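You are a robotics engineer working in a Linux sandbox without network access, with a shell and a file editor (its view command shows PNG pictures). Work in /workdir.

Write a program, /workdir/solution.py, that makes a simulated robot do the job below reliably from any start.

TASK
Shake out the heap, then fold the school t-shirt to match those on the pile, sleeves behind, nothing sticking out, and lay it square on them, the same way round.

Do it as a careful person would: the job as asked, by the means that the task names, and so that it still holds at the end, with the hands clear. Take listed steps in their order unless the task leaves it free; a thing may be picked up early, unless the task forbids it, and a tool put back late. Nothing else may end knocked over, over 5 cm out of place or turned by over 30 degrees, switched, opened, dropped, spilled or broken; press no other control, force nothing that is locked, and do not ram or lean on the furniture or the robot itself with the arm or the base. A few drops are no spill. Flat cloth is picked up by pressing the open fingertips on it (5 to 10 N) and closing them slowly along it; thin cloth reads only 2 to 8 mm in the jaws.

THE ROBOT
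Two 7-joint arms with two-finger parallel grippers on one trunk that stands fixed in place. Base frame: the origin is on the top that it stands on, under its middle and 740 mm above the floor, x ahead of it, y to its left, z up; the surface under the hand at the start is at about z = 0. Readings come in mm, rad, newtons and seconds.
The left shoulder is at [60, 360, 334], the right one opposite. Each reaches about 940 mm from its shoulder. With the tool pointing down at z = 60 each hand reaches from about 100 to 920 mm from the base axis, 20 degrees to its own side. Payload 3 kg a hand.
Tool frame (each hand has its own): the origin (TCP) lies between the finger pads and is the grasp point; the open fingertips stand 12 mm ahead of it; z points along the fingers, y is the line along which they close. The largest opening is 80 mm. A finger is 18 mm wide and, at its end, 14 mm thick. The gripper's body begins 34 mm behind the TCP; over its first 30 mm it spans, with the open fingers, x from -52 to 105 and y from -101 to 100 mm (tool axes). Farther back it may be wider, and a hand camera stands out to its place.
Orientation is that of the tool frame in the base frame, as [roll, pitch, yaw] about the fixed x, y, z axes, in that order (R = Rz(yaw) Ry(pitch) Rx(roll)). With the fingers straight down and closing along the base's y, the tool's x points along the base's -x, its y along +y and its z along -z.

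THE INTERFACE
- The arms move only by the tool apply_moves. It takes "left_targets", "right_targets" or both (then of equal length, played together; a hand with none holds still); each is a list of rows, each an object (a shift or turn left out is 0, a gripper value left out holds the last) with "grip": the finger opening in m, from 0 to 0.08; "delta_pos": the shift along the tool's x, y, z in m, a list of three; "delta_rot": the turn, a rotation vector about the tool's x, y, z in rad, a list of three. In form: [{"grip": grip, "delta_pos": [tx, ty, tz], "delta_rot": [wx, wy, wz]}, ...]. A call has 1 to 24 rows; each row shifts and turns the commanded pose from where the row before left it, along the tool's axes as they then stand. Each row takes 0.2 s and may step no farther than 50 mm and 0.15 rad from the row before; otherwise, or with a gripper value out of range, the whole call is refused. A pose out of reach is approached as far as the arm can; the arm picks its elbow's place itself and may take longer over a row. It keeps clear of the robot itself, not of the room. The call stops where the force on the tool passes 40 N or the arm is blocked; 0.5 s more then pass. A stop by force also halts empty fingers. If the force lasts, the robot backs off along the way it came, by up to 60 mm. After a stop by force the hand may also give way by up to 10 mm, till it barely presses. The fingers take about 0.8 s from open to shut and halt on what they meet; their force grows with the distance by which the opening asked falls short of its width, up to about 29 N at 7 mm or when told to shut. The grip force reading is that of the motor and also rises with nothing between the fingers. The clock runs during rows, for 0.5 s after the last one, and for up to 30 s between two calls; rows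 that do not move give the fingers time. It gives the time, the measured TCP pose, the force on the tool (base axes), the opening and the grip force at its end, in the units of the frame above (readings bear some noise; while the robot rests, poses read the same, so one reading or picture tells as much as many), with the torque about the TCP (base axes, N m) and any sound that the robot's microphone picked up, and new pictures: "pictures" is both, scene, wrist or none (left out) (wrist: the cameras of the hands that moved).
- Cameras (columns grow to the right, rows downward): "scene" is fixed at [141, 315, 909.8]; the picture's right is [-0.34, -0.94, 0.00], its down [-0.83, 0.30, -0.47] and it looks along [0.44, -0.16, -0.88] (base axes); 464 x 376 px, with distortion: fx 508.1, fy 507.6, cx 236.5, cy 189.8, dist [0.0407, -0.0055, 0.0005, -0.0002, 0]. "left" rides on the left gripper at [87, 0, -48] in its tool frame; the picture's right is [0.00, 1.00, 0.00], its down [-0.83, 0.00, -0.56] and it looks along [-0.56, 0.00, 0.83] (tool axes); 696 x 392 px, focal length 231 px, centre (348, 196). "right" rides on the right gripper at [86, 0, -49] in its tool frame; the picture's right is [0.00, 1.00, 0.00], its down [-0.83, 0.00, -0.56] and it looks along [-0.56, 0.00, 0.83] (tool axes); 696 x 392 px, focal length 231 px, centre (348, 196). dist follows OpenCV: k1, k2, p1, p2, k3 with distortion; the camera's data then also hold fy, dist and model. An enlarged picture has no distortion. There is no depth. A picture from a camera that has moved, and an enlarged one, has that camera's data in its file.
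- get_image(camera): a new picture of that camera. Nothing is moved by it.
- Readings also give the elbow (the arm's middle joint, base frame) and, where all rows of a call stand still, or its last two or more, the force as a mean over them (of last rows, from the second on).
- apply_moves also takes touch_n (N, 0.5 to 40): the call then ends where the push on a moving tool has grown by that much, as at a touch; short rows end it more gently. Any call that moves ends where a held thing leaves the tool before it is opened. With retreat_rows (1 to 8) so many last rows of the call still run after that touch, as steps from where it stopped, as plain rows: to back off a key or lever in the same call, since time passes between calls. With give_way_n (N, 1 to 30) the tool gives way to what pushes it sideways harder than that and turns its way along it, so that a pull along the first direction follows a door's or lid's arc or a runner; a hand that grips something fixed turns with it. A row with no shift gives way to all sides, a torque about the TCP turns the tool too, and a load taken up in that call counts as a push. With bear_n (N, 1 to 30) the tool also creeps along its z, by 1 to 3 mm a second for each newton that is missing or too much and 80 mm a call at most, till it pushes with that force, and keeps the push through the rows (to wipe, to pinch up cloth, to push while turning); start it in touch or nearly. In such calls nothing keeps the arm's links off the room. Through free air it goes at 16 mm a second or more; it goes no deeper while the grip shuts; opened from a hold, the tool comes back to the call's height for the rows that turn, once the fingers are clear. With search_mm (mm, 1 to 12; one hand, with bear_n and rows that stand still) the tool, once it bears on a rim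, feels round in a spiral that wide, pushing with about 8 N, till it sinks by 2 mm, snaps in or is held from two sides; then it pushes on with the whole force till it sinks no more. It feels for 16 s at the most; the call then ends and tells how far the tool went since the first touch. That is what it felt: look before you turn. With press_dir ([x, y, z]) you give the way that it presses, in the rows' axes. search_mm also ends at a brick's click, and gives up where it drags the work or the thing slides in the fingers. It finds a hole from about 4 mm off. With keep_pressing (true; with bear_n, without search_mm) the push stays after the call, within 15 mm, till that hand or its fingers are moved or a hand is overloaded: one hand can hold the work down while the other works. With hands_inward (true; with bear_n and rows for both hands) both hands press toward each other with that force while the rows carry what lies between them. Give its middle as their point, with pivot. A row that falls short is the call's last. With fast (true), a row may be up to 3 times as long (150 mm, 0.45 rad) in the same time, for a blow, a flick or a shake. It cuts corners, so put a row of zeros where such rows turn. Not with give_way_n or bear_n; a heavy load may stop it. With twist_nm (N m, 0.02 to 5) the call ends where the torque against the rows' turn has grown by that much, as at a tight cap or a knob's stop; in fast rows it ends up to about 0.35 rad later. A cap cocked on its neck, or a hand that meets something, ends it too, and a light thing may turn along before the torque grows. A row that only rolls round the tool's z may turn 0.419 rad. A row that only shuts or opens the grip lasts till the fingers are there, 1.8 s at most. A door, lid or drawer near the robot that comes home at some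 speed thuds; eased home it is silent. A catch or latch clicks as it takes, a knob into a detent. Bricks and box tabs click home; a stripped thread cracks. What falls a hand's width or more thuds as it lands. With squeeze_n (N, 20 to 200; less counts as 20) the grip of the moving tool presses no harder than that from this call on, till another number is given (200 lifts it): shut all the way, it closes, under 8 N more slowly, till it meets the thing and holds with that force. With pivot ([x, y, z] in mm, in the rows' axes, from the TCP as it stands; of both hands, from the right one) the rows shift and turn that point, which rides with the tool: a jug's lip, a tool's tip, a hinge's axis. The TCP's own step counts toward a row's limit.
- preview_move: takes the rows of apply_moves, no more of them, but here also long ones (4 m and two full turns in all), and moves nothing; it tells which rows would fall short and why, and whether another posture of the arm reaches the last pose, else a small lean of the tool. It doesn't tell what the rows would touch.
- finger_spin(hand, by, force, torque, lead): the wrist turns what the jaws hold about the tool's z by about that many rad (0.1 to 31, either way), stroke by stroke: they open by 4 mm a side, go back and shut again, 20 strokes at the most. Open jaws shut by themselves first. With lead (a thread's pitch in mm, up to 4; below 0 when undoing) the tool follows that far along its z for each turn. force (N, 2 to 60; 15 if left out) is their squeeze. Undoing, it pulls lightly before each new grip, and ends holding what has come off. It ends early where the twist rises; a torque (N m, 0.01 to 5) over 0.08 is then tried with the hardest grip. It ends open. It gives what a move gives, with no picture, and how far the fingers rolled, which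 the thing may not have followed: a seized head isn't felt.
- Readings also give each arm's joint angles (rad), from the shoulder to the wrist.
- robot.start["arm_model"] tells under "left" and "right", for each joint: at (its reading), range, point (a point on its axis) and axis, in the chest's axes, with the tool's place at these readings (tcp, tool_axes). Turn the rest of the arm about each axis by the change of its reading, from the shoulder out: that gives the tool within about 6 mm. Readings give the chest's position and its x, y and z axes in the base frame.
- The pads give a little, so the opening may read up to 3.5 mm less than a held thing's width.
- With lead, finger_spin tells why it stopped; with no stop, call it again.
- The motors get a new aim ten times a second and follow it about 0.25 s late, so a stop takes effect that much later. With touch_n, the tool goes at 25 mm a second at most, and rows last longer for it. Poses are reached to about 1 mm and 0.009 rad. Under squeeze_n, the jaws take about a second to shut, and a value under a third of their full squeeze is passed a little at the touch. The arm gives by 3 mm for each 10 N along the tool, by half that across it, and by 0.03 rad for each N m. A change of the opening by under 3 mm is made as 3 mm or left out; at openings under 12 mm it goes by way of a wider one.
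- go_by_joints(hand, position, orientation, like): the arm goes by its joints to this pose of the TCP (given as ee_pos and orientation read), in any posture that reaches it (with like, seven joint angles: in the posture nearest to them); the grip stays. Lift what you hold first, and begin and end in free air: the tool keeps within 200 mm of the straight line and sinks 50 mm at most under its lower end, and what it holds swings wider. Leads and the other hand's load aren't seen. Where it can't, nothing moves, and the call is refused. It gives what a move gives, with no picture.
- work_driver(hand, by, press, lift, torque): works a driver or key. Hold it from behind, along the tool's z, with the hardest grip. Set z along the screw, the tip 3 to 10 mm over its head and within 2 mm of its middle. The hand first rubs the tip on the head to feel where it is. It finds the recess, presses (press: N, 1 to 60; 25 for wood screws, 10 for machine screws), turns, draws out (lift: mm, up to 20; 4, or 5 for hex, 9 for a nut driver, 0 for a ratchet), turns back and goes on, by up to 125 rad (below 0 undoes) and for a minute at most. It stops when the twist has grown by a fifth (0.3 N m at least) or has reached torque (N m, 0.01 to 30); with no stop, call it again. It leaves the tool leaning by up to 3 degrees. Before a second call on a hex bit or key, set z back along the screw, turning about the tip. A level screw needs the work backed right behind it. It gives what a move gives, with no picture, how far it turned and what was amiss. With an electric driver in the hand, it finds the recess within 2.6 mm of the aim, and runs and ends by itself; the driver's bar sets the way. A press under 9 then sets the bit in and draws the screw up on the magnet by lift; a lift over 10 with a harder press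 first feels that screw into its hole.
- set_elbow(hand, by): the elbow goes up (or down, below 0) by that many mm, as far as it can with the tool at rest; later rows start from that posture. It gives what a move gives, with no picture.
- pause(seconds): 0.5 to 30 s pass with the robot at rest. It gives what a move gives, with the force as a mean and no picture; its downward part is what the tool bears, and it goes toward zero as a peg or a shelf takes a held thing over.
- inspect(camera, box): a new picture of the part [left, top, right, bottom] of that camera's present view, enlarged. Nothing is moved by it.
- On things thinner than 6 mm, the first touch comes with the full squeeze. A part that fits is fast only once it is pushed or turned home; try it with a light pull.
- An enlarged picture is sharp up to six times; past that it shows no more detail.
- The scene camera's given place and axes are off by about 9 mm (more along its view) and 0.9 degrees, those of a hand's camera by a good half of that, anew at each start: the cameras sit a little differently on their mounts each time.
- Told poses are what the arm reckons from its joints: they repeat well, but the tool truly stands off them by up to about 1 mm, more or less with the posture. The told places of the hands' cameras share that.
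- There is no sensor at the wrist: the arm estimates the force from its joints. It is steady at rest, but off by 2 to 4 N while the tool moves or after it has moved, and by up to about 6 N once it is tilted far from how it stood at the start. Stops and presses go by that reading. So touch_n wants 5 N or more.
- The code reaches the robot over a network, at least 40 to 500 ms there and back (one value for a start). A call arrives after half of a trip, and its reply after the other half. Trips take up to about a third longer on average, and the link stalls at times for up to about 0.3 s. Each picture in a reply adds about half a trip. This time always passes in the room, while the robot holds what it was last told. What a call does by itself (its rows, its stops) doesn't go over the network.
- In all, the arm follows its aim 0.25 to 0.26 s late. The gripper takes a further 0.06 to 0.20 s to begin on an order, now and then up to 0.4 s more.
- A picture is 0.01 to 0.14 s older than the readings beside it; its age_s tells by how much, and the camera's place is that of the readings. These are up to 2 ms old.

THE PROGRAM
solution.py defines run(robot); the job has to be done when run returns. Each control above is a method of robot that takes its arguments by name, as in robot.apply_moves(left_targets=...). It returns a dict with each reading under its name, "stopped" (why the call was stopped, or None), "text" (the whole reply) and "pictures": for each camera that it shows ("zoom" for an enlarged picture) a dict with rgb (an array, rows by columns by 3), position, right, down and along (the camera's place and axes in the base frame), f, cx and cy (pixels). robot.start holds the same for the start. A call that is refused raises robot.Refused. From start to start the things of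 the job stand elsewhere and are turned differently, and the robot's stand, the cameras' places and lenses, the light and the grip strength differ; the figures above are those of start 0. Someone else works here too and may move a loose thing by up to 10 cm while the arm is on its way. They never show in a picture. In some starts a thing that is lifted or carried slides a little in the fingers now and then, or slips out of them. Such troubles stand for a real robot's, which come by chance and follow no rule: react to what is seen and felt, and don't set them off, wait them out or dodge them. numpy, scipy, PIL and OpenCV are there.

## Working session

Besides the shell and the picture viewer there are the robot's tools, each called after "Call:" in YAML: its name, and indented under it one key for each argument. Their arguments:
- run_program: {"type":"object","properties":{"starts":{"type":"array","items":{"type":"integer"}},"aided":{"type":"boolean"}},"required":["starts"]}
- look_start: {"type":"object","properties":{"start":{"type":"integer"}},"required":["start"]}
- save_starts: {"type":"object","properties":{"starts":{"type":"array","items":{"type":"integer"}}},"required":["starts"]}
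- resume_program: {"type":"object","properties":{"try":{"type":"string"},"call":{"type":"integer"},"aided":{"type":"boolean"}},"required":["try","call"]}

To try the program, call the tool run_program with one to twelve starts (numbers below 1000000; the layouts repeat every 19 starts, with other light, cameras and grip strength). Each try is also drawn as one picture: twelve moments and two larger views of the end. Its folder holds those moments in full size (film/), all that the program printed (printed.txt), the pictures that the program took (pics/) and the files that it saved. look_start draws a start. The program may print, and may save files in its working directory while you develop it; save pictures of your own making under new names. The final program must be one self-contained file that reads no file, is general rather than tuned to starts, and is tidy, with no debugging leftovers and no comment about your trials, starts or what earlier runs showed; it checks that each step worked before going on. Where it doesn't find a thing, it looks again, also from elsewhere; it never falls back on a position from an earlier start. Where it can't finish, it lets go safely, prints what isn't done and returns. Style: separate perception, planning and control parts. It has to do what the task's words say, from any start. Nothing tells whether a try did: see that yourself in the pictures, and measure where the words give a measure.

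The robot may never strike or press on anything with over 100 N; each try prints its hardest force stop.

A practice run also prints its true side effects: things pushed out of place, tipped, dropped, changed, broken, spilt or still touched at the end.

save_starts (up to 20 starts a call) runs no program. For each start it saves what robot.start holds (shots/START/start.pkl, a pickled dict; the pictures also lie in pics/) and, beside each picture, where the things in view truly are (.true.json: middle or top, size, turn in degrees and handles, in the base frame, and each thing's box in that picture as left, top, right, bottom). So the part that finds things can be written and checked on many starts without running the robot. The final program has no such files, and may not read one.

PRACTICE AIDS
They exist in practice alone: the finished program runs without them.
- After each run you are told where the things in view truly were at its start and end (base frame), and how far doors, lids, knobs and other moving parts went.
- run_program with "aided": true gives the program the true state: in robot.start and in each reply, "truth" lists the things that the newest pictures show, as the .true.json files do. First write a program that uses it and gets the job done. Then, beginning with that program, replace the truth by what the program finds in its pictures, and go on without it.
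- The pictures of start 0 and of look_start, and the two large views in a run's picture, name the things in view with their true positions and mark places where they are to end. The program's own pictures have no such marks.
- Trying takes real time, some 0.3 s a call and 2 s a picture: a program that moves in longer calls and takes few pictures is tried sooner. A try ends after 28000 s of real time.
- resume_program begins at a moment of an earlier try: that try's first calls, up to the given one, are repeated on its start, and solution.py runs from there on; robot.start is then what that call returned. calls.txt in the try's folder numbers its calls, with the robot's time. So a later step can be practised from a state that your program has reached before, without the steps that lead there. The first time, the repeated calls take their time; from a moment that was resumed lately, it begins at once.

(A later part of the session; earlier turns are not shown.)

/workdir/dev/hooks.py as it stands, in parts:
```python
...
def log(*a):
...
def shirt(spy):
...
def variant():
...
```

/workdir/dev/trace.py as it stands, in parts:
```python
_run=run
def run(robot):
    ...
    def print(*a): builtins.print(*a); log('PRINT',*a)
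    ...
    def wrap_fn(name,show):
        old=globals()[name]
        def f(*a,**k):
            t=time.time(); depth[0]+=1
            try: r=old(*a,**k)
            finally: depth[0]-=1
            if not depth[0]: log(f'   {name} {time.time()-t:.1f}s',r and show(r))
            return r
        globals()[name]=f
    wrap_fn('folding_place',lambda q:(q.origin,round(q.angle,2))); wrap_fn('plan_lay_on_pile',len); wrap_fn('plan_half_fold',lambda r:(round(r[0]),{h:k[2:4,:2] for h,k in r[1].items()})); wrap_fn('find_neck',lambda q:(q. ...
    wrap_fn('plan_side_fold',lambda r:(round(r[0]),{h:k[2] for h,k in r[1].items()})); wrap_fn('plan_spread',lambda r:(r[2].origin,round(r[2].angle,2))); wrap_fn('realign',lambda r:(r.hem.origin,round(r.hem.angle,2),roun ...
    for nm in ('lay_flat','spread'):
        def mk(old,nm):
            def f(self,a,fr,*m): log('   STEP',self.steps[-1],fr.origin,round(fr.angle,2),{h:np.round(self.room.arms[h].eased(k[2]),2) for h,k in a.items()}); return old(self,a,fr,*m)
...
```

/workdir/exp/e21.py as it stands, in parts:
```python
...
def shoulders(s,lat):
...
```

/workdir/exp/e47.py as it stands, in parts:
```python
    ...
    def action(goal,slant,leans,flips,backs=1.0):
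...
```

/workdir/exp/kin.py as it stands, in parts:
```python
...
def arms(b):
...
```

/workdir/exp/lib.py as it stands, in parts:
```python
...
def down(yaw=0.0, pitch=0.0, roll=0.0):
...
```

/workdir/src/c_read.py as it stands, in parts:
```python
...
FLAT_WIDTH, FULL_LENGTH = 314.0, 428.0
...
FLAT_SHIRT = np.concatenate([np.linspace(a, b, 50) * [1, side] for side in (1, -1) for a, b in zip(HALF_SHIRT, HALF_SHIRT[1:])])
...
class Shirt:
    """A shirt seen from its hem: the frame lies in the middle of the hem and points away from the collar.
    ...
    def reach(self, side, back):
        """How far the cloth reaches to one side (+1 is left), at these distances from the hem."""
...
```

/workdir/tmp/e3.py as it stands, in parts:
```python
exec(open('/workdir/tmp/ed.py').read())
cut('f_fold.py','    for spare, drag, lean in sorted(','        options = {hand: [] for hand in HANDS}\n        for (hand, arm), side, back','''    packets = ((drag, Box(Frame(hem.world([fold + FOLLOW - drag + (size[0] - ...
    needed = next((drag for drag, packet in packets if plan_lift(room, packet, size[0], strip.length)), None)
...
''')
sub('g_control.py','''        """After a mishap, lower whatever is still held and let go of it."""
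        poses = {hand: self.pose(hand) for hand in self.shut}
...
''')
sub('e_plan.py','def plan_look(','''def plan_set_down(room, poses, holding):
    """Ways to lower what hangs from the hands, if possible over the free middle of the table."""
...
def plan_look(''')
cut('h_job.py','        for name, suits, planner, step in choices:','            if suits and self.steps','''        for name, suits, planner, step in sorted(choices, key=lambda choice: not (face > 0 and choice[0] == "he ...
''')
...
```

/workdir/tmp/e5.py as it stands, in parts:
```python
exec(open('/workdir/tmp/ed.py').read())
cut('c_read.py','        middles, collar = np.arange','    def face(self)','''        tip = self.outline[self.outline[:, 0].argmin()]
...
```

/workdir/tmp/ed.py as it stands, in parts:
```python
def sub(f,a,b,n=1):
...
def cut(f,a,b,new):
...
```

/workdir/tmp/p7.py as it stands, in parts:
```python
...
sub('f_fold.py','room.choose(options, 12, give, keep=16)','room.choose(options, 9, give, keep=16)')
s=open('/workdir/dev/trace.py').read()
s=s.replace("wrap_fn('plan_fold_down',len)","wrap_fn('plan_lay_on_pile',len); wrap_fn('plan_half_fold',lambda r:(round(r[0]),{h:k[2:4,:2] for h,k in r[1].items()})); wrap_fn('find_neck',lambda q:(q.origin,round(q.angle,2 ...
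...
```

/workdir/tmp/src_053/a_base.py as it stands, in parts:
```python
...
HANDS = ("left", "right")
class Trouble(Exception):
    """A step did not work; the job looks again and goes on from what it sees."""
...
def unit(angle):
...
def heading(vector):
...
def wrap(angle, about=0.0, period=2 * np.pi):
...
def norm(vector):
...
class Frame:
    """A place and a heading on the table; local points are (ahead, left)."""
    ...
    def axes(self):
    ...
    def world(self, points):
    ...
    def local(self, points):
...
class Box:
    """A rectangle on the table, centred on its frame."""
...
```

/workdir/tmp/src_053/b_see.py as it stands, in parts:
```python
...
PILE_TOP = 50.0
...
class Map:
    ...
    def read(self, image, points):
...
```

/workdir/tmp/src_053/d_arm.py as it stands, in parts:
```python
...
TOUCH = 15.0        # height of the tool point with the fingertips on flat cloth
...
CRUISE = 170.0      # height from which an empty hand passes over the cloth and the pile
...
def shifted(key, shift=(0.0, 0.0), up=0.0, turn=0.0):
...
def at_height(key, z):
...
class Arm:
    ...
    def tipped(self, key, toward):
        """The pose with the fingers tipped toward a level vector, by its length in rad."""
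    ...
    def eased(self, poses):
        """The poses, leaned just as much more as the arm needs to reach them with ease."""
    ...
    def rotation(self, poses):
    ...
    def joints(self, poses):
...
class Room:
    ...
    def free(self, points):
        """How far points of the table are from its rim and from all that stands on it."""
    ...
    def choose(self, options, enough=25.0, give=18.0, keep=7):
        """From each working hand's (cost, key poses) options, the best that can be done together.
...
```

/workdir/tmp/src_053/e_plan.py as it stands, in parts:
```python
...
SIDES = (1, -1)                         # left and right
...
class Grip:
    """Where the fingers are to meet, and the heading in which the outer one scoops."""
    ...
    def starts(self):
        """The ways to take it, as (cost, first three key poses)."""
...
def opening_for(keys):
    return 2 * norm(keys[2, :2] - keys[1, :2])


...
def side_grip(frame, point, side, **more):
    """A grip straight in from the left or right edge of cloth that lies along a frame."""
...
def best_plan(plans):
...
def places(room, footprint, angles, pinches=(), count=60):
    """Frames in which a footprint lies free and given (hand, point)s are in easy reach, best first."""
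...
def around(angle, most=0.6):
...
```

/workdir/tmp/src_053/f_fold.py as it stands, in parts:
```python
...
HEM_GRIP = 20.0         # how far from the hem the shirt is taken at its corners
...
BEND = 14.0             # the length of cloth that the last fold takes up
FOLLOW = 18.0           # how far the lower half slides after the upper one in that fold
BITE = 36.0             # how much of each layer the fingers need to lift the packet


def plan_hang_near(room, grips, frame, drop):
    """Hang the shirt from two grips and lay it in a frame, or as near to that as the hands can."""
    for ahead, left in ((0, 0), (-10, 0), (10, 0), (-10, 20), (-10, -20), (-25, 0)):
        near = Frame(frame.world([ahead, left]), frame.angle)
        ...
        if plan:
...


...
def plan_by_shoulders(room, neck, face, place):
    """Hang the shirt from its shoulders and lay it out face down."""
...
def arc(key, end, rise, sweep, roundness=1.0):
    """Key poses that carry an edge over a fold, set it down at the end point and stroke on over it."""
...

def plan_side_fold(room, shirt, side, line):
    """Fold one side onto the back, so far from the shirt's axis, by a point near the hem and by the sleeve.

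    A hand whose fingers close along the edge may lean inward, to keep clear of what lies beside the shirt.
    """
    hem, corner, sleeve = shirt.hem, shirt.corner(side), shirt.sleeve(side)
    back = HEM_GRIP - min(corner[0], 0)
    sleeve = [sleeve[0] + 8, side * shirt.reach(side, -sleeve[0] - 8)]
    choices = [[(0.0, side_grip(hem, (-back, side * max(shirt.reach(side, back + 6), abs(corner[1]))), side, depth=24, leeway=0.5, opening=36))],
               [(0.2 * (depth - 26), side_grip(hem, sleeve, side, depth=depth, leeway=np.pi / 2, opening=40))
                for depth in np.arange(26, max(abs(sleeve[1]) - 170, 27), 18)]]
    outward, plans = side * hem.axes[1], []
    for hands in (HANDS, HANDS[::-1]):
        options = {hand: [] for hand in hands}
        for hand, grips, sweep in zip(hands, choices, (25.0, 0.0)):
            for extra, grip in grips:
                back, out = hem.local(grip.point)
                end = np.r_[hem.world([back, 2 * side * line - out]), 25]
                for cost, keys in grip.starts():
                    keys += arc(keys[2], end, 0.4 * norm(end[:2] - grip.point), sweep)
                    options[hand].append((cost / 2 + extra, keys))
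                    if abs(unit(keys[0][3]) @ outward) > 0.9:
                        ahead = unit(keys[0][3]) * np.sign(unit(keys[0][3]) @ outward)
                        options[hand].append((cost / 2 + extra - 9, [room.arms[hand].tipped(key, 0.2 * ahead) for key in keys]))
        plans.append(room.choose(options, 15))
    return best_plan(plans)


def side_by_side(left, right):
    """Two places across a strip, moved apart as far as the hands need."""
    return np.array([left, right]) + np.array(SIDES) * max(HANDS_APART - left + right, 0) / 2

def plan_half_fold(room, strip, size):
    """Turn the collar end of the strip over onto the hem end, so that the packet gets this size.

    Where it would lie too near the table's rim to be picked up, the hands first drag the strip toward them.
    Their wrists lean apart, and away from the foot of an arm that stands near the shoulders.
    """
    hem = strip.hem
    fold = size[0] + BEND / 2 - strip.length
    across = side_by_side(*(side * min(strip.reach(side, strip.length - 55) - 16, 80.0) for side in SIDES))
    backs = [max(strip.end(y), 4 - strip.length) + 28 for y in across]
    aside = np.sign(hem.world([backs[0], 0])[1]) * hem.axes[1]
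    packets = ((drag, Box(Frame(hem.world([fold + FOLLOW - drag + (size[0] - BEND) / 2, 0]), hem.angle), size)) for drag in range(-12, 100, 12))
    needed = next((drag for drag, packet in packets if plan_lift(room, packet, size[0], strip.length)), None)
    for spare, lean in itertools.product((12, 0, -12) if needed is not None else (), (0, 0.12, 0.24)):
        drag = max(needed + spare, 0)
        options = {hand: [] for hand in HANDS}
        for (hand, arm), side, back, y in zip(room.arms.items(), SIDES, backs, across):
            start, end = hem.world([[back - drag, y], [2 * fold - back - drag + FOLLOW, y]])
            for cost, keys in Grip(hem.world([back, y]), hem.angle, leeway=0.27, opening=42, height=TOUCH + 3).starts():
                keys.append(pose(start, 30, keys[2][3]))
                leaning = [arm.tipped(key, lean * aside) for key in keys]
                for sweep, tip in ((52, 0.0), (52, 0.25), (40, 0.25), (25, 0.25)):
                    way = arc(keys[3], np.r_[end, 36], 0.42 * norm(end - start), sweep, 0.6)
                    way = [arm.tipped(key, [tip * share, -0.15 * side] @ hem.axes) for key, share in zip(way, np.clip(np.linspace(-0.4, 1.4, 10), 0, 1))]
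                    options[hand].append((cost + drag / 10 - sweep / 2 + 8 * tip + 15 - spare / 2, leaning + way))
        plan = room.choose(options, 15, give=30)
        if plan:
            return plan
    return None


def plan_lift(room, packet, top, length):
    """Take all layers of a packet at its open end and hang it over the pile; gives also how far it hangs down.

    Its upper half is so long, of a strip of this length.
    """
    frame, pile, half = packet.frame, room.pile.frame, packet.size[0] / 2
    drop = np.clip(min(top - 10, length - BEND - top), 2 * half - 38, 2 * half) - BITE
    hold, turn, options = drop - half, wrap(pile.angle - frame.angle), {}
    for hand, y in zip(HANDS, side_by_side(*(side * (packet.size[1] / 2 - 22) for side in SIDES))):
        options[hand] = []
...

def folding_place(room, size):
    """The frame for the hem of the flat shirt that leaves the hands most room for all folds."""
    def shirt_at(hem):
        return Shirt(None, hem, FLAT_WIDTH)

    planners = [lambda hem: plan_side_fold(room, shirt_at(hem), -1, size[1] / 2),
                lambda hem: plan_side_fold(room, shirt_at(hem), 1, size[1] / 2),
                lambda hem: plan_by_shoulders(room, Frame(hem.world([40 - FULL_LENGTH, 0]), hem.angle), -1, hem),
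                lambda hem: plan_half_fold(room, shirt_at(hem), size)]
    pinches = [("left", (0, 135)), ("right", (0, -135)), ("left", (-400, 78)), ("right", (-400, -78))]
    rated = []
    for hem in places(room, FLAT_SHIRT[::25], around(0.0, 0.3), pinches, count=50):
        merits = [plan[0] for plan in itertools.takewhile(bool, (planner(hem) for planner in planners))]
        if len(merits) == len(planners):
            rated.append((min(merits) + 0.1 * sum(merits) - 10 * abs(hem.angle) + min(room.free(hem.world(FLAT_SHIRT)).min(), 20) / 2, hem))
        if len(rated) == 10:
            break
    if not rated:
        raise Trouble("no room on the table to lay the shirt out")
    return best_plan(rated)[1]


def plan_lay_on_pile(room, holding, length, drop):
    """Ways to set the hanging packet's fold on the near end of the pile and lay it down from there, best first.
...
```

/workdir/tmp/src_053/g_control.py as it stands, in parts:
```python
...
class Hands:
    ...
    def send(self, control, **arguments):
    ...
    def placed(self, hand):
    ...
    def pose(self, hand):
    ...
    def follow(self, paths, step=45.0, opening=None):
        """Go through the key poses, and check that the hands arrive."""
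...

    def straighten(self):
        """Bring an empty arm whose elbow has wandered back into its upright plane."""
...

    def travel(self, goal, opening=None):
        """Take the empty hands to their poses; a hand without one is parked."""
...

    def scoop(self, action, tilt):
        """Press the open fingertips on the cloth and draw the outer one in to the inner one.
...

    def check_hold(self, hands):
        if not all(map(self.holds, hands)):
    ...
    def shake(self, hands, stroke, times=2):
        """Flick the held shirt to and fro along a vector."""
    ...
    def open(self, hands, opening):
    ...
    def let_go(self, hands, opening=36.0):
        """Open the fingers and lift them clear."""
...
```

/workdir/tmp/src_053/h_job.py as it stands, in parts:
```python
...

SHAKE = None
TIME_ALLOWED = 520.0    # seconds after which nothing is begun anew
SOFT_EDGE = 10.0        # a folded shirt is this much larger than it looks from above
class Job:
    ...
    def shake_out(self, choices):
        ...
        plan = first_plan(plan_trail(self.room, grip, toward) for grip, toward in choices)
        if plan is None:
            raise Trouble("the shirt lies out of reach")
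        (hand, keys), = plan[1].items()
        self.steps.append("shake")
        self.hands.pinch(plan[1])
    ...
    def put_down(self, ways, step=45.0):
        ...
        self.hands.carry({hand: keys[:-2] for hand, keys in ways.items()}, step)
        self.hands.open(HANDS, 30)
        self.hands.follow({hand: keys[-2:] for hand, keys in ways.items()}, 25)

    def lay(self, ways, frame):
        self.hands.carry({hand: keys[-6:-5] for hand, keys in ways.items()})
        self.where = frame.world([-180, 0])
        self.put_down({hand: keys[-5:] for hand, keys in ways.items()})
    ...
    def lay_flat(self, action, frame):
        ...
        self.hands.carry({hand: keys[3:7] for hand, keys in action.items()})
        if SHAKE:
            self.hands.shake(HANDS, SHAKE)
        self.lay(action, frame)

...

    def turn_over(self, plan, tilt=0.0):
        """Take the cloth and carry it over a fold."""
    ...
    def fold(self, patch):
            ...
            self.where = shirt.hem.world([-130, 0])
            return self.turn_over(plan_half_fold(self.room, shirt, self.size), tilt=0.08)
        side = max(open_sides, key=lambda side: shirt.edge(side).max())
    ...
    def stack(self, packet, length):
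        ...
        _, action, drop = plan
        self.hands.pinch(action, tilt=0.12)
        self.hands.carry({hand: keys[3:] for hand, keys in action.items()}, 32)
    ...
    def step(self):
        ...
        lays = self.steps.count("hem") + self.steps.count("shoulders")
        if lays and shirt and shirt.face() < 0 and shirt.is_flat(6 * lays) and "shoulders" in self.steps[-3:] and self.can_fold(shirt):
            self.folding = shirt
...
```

```bash
cd /workdir; cat > tmp/e6.py <<'EOF'
exec(open('/workdir/tmp/ed.py').read())
f='f_fold.py'
sub(f,'FOLLOW = 18.0 ','FOLLOW = 8.0  ')
sub(f,'BITE = 36.0 ','BITE = 42.0 ')
sub(f,'''

def plan_hang_near''','''STEEPEST = 0.3          # how far a hand may tilt to reach the table with one finger while the other is on the packet
ROUND = 0.25


def plan_hang_near''')
cut(f,'def plan_side_fold','def side_by_side','''def plan_side_fold(room, shirt, side, line):
    """Fold one side onto the back, so far from the shirt's axis, by a point near the hem and by the sleeve.

    Fingers that close along the edge gather in cloth from farther inside, so they have less far to go.
    A hand may lean, to keep clear of what lies beside the shirt.
    """
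    hem, corner, sleeve = shirt.hem, shirt.corner(side), shirt.sleeve(side)
    back = HEM_GRIP - min(corner[0], 0)
    sleeve = [sleeve[0] + 8, side * shirt.reach(side, -sleeve[0] - 8)]
    at_hem = [(0.0, side_grip(hem, (-back, side * max(shirt.reach(side, back + 6), abs(corner[1]))), side, depth=24, leeway=0.5, opening=36))]
    at_sleeve = [(0.2 * (depth - 26), side_grip(hem, sleeve, side, depth=depth, leeway=np.pi / 2, opening=40))
                 for depth in np.arange(26, max(abs(sleeve[1]) - 170, 27), 18)]
    plans = []
    for hands in (HANDS, HANDS[::-1]):
        options = {hand: [] for hand in hands}
        for hand, grips, pull in zip(hands, (at_hem, at_sleeve), (6.0, 0.0)):
            for extra, grip in grips:
                back, out = hem.local(grip.point)
                for cost, keys in grip.starts():
                    ahead = unit(keys[0][3])
                    along = abs(ahead @ hem.axes[1])
                    end = np.r_[hem.world([back + pull, 2 * side * line - out + side * 45 * along ** 2]), 25]
                    keys += arc(keys[2], end, 0.4 * norm(end[:2] - grip.point), 25.0 * (pull + extra > 0 or along > 0.5))
                    options[hand] += [(cost + extra - 30 * abs(tip), [room.arms[hand].tipped(key, tip * ahead) for key in keys])
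                                      for tip in (0.0, 0.2, -0.2)]
        plans.append(room.choose(options, 15))
    return best_plan(plans)


''')
cut(f,'def plan_half_fold','def folding_place','''def plan_half_fold(room, strip, size):
    """Turn the collar end of the strip over onto the hem end, so that the packet gets this size.

    Where it would lie too near the table's rim to be picked up, the hands first rise high enough to drag the hem in.
    Their wrists lean apart, and away from the foot of an arm that stands near the shoulders.
    """
    hem = strip.hem
    fold = size[0] - 5 + BEND / 2 - strip.length
    across = side_by_side(*(side * min(strip.reach(side, strip.length - 55) - 16, 80.0) for side in SIDES))
    backs = [max(strip.end(y), 4 - strip.length) + 28 for y in across]
    aside = np.sign(hem.world([backs[0], 0])[1]) * hem.axes[1]
    packets = ((drag, Box(Frame(hem.world([fold + FOLLOW - drag + (size[0] - BEND) / 2, 0]), hem.angle), size)) for drag in range(-24, 100, 12))
    needed = next((drag for drag, packet in packets if plan_lift(room, packet, size[0], strip.length)), None)
    for spare, lean in itertools.product((24, 12, 0) if needed is not None else (), (0, 0.12, 0.24)):
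        drag = np.clip(needed + spare, 0, 100)
        options = {hand: [] for hand in HANDS}
        for (hand, arm), side, back, y in zip(room.arms.items(), SIDES, backs, across):
            start, end = hem.world([[back - drag, y], [2 * fold - back - drag + FOLLOW, y]])
            for cost, keys in Grip(hem.world([back, y]), hem.angle, leeway=0.27, opening=42, height=TOUCH + 3).starts():
                keys.append(shifted(keys[2], up=12 + 9.7 * drag ** (2 / 3)))
                leaning = [arm.tipped(key, lean * aside) for key in keys]
                for sweep, tip in ((52, 0.0), (52, 0.25), (40, 0.25), (25, 0.25)):
                    way = arc(pose(start, 30, keys[2][3]), np.r_[end, 36], 0.42 * norm(end - start), sweep, ROUND)[2:]
                    way = [arm.tipped(key, [tip * share, -0.15 * side] @ hem.axes) for key, share in zip(way, np.clip(np.linspace(0, 1.4, 8), 0, 1))]
                    options[hand].append((cost + drag / 10 - sweep / 2 + 8 * tip + 15 - spare / 2, leaning + way))
        plan = room.choose(options, 15, give=30)
        if plan:
            return *plan, drag, fold
    return None


def plan_lift(room, packet, top, length):
    """Take all layers of a packet at its open end and hang it over the pile; gives also how far it hangs down.

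    Its upper half is so long, of a strip of this length. Part of what the fingers gather comes out again as it hangs.
    """
    frame, pile, half = packet.frame, room.pile.frame, packet.size[0] / 2
    hold = max(min(top - 10, length - BEND - top) - BITE - half, half - 74)
    opening = np.clip(half + 4 - hold, 40, 78)
    drop = half + hold + 0.38 * opening
    turn, options = wrap(pile.angle - frame.angle), {}
    for (hand, arm), y in zip(room.arms.items(), side_by_side(*(side * (packet.size[1] / 2 - 22) for side in SIDES))):
        options[hand] = []
        for cost, keys in Grip(frame.world([hold, y]), frame.angle + np.pi, leeway=0, opening=opening, height=TOUCH + 6).starts():
            keys[2] = arm.tipped(keys[2], -STEEPEST * frame.axes[0])
            keys += [pose(frame.world([hold - back, y]), z, keys[2][3]) for back, z in ((15, 70), (60, 160), (110, PILE_TOP + drop + 35))]
            last = pose(pile.world([20, y]), PILE_TOP + drop + 35, keys[2][3] + turn)
            options[hand] += [(cost + 10 * back, keys + [arm.tipped(last, -back * pile.axes[0])]) for back in (0, 0.3, 0.6)]
    plan = room.choose(options, 15, give=40)
    return plan and (*plan, drop)


''')
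sub('e_plan.py','''    return 2 * norm(keys[2, :2] - keys[1, :2])''','''    return 2 * norm(keys[2, :2] - keys[1, :2])''')
f='g_control.py'
cut(f,'    def straighten(self)','    def travel(self','''    def wandered(self):
        """The hands whose elbows have left the arm's upright plane."""
        offs = {hand: np.abs(self.reading[hand + "_joint angles"] - arm.joints(self.pose(hand))) for hand, arm in self.room.arms.items()}
        return [hand for hand, off in offs.items() if off[2] > 0.9 or off[4] > 1.2]

    def straighten(self):
        """Bring such arms back into their plane; their hands must be empty."""
        for hand in self.wandered():
            arm = self.room.arms[hand]
            with contextlib.suppress(Trouble):
                if self.pose(hand)[2] < CRUISE:
                    self.follow({hand: [at_height(self.pose(hand), CRUISE + 10)]})
                here = arm.eased(self.pose(hand))
                self.send("go_by_joints", hand=hand, position=list(here[:3]), like=list(arm.joints(here)),
                          orientation=list(Rotation.from_matrix(arm.rotation(here)).as_euler("xyz")))

''')
cut(f,'    def scoop(self','    def check_hold','''    def scoop(self, action, steepest):
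        """Press the open fingertips on the cloth and draw the outer one in to the inner one.

        On thick cloth the hand tilts about its inner fingertip, up to the steepest, to keep the outer one on the table.
        """
        inwards = {hand: unit(heading(keys[2] - keys[1])) for hand, keys in action.items()}
        tilt = steepest / 3
        self.follow({hand: [self.room.arms[hand].tipped(shifted(keys[1], up=up), tilt * inwards[hand]) for up in (25, 6)]
                     for hand, keys in action.items()})
        if steepest:
            self.send("apply_moves", bear_n=5, **{hand + "_targets": [{}] * 3 for hand in action})
        shares = np.r_[1, 1, np.linspace(1, 0, 1 + int(max(map(opening_for, action.values())) / 12 + 1))]
        rows = {}
        for hand, keys in action.items():
            position, turn = self.placed(hand)
            sense, widths = np.sign(inwards[hand] @ turn[:2, 1]), np.r_[1, shares] * opening_for(keys)
            tips = np.outer(widths / 2, [0, sense, 0]) + [0, 0, 12]
            thickness = (position + turn @ tips[0])[2] + 1.5
            turns = np.outer(np.r_[0, np.clip(thickness / (widths[1:] + 14), 0, steepest) - tilt], [-sense, 0, 0])
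            spun = Rotation.from_rotvec(turns)
            shifts = spun[:-1].apply(-np.diff(spun.apply(tips), axis=0), inverse=True)
            rows[hand + "_targets"] = [{"grip": width / 1000, "delta_pos": list(shift / 1000), "delta_rot": list(spin.clip(-0.145, 0.145))}
                                       for width, shift, spin in zip(widths[1:], shifts, np.diff(turns, axis=0))]
            rows[hand + "_targets"] += [{"grip": 0.0, "delta_pos": [1e-5, 0, 0]}] * 2
        self.shut |= set(action)
        self.send("apply_moves", bear_n=8 if steepest else 6.5, **rows)

    def pinch(self, action, steepest=0.0):
        """Take hold of the cloth; a hand that gets too little of it tries once more, a little farther in."""
        for _ in range(2):
            self.travel({hand: keys[0] for hand, keys in action.items()}, {hand: opening_for(keys) for hand, keys in action.items()})
            if not set(self.wandered()) & set(action):
                break
        self.scoop(action, steepest)
        again = {hand: keys + np.r_[0.4 * (keys[2] - keys[1])[:2], 0, 0, 0, 0] for hand, keys in action.items() if not self.holds(hand, 1.75)}
        if again:
            self.follow({hand: [shifted(self.pose(hand), up=8)] for hand in again})
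            self.let_go(again, max(map(opening_for, again.values())))
            self.scoop(again, steepest)
        self.check_hold(action)

    def holds(self, hand, least=0.8):
        return least < self.width(hand) < 25

''')
f='h_job.py'
sub(f,'SHAKE = None\n','')
sub(f,'''        if SHAKE:
            self.hands.shake(HANDS, SHAKE)
''','')
sub(f,'def turn_over(self, plan, tilt=0.0)','def turn_over(self, plan, steepest=0.0)')
sub(f,'''        if plan is None:
            raise Trouble("no room for the fold")
        self.hands.pinch(plan[1], tilt)''','''        if plan is None:
            self.folding = None
            raise Trouble("no room for the fold")
        self.hands.pinch(plan[1], steepest)''')
sub(f,'tilt=0.08)','steepest=0.18)')
sub(f,'self.hands.pinch(action, tilt=0.12)','self.hands.pinch(action, STEEPEST)')
sub(f,'''        self.hands.open(HANDS, 30)
        self.hands.follow({hand: keys[-2:] for hand, keys in ways.items()}, 25)
''','''        self.hands.open(HANDS, 30)
        try:
            self.hands.follow({hand: keys[-2:] for hand, keys in ways.items()}, 25)
        except Trouble:
            self.hands.let_go(HANDS)
''')
sub(f,'''and "shoulders" in self.steps[-3:] and''','''and self.steps[-1] == "shoulders" and''')
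EOF
python3 tmp/e6.py; cat dev/fake.py; cat > tmp/t26.py <<'EOF'
exec(open('/workdir/dev/vlib.py').read())
# sign check of the scoop's rotation
for sense in (1,-1):
    R=np.diag([-1.,1,-1]); inward=sense*R[:,1]
    R2=R@Rotation.from_rotvec([-sense*0.3,0,0]).as_matrix()
    print(sense,'fingers point',R2[:,2].round(2),'inward',inward,'inner finger z',(R2@[0,sense*20,0])[2].round(1))
EOF
python3 tmp/t26.py; time python3 tmp/t4.py
```

```text
# kinematic stand-in for offline checks of planning and control
class Fake:
    class Refused(Exception): pass
    def __init__(s,k=16):
        s.start=pickle.load(open(f'/workdir/shots/{k}/start.pkl','rb')); s.r=dict(s.start); s.r['text']=''; s.A={h:Arm(s.start,h) for h in HANDS}
    def apply_moves(s,**kw):
        r=dict(s.r)
        for h in HANDS:
            rows=kw.get(h+'_targets')
            if rows is None: continue
            assert 1<=len(rows)<=24
            p=np.array(r[h+'_ee_pos'],float); R=Rotation.from_euler('xyz',r[h+'_orientation']).as_matrix(); m=3 if kw.get('fast') else 1
            for row in rows:
                d=np.array(row.get('delta_pos',[0,0,0])); w=np.array(row.get('delta_rot',[0,0,0.])); assert norm(d)<=.05*m and norm(w)<=.15*m,(d,w)
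                p=p+R@d*1000; R=R@Rotation.from_rotvec(w).as_matrix()
                if 'grip' in row: r[h+'_grip_width']=max(3,row['grip']*1000)
            r[h+'_ee_pos']=list(p); r[h+'_orientation']=list(Rotation.from_matrix(R).as_euler('xyz')); r[h+'_joint angles']=[0]*7
        r['time']+=0.5+0.2*max(len(kw.get(h+'_targets',[])) for h in HANDS); s.r=r; return r
1 fingers point [ 0.   0.3 -1. ] inward [0. 1. 0.] inner finger z 5.9
-1 fingers point [ 0.  -0.3 -1. ] inward [-0. -1. -0.] inner finger z 5.9
0 rim 725 pile [ 312.4 -459.1] -0.15 place [571.7 -52.3] -0.15 free 95 t10.7 folds [18, 16, 44, 20] drag 0 ways 9 heel 10 [[0.1, -0.56], [0.34, 0.16]]
2 rim 668 pile [ 313.4 -306.9] -0.23 place [604.5  75. ] 0.00 free 28 t28.3 folds [9, -3, -7, -22] drag 0
3 rim 670 pile [ 286.6 -308.6] 0.29 place [586.7   7.7] -0.15 free 25 t25.9 folds [12, 4, 13, -13] drag 0 ways 9 heel 10 [[-0.1, -0.84], [0.57, 0.0]]
4 rim 665 pile [ 297.9 -291.2] 0.34 place [604.5  75. ] 0.00 free 13 t24.5 folds [9, -4, 0, -14] drag 0
5 rim 721 pile [ 342.2 -381. ] -0.06 place [578.4 -88.7] -0.30 free 45 t12.6 folds [19, 8, 38, 1] drag 0 ways 9 heel 10 [[-0.38, -0.13], [0.39, 0.0]]
6 rim 710 pile [ 351.1 -396.2] 0.23 place [619.5  30. ] 0.00 free 75 t13.5 folds [16, 12, 20, 10] drag 0 ways 9 heel 10 [[-0.19, -0.6], [0.18, 0.0]]
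7 rim 677 pile [ 306.7 -317.7] 0.12 place [604.5  60. ] 0.00 free 32 t33.4 folds [11, 0, 7, -8] drag 0 ways 6 heel 10 [[0.06, -0.6], [0.59, -0.22]]
8 rim 665 pile [ 304.9 -488.5] 0.45 place [559.5   0. ] 0.00 free 90 t33.8 folds [17, 14, 25, 7] drag 0 ways 8 heel 10 [[-0.67, -0.81], [0.2, 0.04]]
9 rim 720 pile [ 335.8 -366. ] -0.02 place [601.7 -37.3] -0.15 free 29 t14.4 folds [17, 5, 36, 12] drag 0 ways 9 heel 10 [[-0.38, -0.11], [0.42, 0.0]]
10 rim 715 pile [ 322.  -321.1] -0.05 place [634.5  75. ] 0.00 free 50 t18.4 folds [16, 0, 12, 3] drag 0 ways 9 heel 10 [[0.19, -0.57], [0.6, -0.07]]
12 rim 670 pile [ 300.6 -491.1] -0.16 place [589.5  30. ] 0.00 free 65 t37.5 folds [17, 15, 19, 0] drag 0 ways 9 heel 10 [[-0.09, -0.8], [0.27, 0.0]]
13 rim 675 pile [ 298.7 -345.6] -0.25 place [589.5  45. ] 0.00 free 35 t43.0 folds [17, 0, 14, 3] drag 0 ways 9 heel 10 [[0.11, -0.62], [0.85, 0.01]]
14 rim 705 pile [ 316.7 -438. ] -0.50 place [604.5  30. ] 0.00 free 84 t16.8 folds [16, 11, 20, 10] drag 0 ways 9 heel 10 [[0.25, -0.42], [0.6, -0.06]]
15 rim 670 pile [ 305.4 -519.7] 0.18 place [589.5  30. ] 0.00 free 65 t37.9 folds [17, 15, 19, 0] drag 0 ways 6 heel 22 [[-0.45, -0.6], [0.0, 0.0]]
16 rim 716 pile [ 314.2 -458.8] -0.13 place [604.5   0. ] 0.00 free 91 t16.9 folds [16, 15, 26, 9] drag 0 ways 9 heel 10 [[0.08, -0.56], [0.34, 0.15]]
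17 rim 660 pile [ 265.3 -522.2] -0.13 place [559.5   0. ] 0.00 free 85 t40.3 folds [17, 14, 16, 4] drag 0 ways 6 heel 22 [[-0.44, -0.93], [0.18, 0.0]]
18 rim 721 pile [ 313.  -416.7] 0.11 place [619.5  30. ] 0.00 free 78 t16.5 folds [16, 15, 23, 3] drag 0 ways 9 heel 10 [[-0.12, -0.86], [0.33, 0.0]]
real	7m38.998s
user	7m33.356s
sys	0m1.769s
```

```bash
cd /workdir; cat > tmp/e7.py <<'EOF'
exec(open('/workdir/tmp/ed.py').read())
f='f_fold.py'
cut(f,'def folding_place','def plan_lay_on_pile','''def folding_place(room, size):
    """The frame for the hem of the flat shirt that leaves the hands most room for all folds, even if it lands a little off."""
    def shirt_at(hem, ahead):
        return Shirt(None, Frame(hem.world([ahead, 0]), hem.angle), FLAT_WIDTH)

    planners = [lambda hem: plan_side_fold(room, shirt_at(hem, 12), -1, size[1] / 2),
                lambda hem: plan_side_fold(room, shirt_at(hem, 0), 1, size[1] / 2),
                lambda hem: plan_by_shoulders(room, Frame(hem.world([40 - FULL_LENGTH, 0]), hem.angle), -1, hem)]
    pinches = [("left", (0, 135)), ("right", (0, -135)), ("left", (-400, 78)), ("right", (-400, -78))]
    rated = []
    for hem in places(room, FLAT_SHIRT[::25], around(0.0, 0.3), pinches, count=50):
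        merits = [plan[0] for plan in itertools.takewhile(bool, (planner(hem) for planner in planners))]
        if len(merits) == len(planners):
            rated.append((min(merits) + 0.1 * sum(merits) - 30 * abs(hem.angle) + min(room.free(hem.world(FLAT_SHIRT)).min(), 20) / 2, hem))
        if len(rated) == 8:
            break
    for _, hem in sorted(rated, key=lambda pair: -pair[0]):
        if plan_half_fold(room, shirt_at(hem, 8), size):
            return hem
    raise Trouble("no room on the table to lay the shirt out")


''')
EOF
python3 tmp/e7.py
python3 - <<'EOF'
s=open('/workdir/dev/trace.py').read()
s=s.replace("wrap_fn('plan_half_fold',lambda r:(round(r[0]),{h:k[2:4,:2] for h,k in r[1].items()}))","wrap_fn('plan_half_fold',lambda r:(round(r[0]),{h:k[[2,-3],:2].round().tolist() for h,k in r[1].items()},'drag',r[2],'fold',round(r[3])))")
open('/workdir/dev/trace.py','w').write(s)
EOF
cat > exp/e43.py <<'EOF'
def main(spy):
    global TIME_ALLOWED, ROUND, FOLLOW
    TIME_ALLOWED=240
    v=variant(); ROUND=(0.0,0.35)[v%2]
    log('VAR ROUND',ROUND)
    _run(spy)
EOF
(time python3 tmp/t4.py 2 4 17 ) 2>&1 | cut -c1-200 & python3 tmp/dry.py 053_start44/v04 053_start44/v05:v04 053_start44/v06:v04 053_start44/v07:v04 053_start38/v10:v07 053_start55/v10:v06; wait
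```

```text
053_start44/v04 ['shoulders', 'flat', 'fold'] cpu 2.0 sim 20
053_start44/v05 ['fold', 'fold'] cpu 0.4 sim 12
053_start44/v06 ['fold', 'fold'] cpu 0.2 sim 13
053_start44/v07 ['fold', 'stack'] cpu 1.2 sim 20
053_start38/v10 ['fold', 'stack'] cpu 1.1 sim 20
053_start55/v10 ['fold', 'stack'] cpu 0.4 sim 23
2 rim 668 pile [ 313.4 -306.9] -0.23 place [589.5  45. ] 0.00 free -5 t19.9 folds [12, -13, 10, -7] drag 0 ways 9 heel 10 [[-0.17, -0.1], [0.82, 0.22]]
4 rim 665 pile [ 297.9 -291.2] 0.34 place [589.5  45. ] 0.00 free -11 t18.1 folds [17, -7, 7, 1] drag 0 ways 9 heel 10 [[-0.09, -0.59], [0.51, 0.0]]
17 rim 660 pile [ 265.3 -522.2] -0.13 place [559.5   0. ] 0.00 free 85 t11.6 folds [17, 14, 16, 4] drag 0 ways 6 heel 22 [[-0.44, -0.93], [0.18, 0.0]]

real	0m57.190s
user	0m55.446s
sys	0m0.951s
```

```bash
cd /workdir; sed -i 's|min(room.free(hem.world(FLAT_SHIRT)).min(), 20) / 2, hem))|min(room.free(hem.world(FLAT_SHIRT)).min(), 15), hem))|' src/f_fold.py; rm -rf tmp/var[0-9]*; ./mk.sh dev/hooks.py dev/trace.py exp/e43.py; cp -r src tmp/src_054
```

```text
(no output)
```

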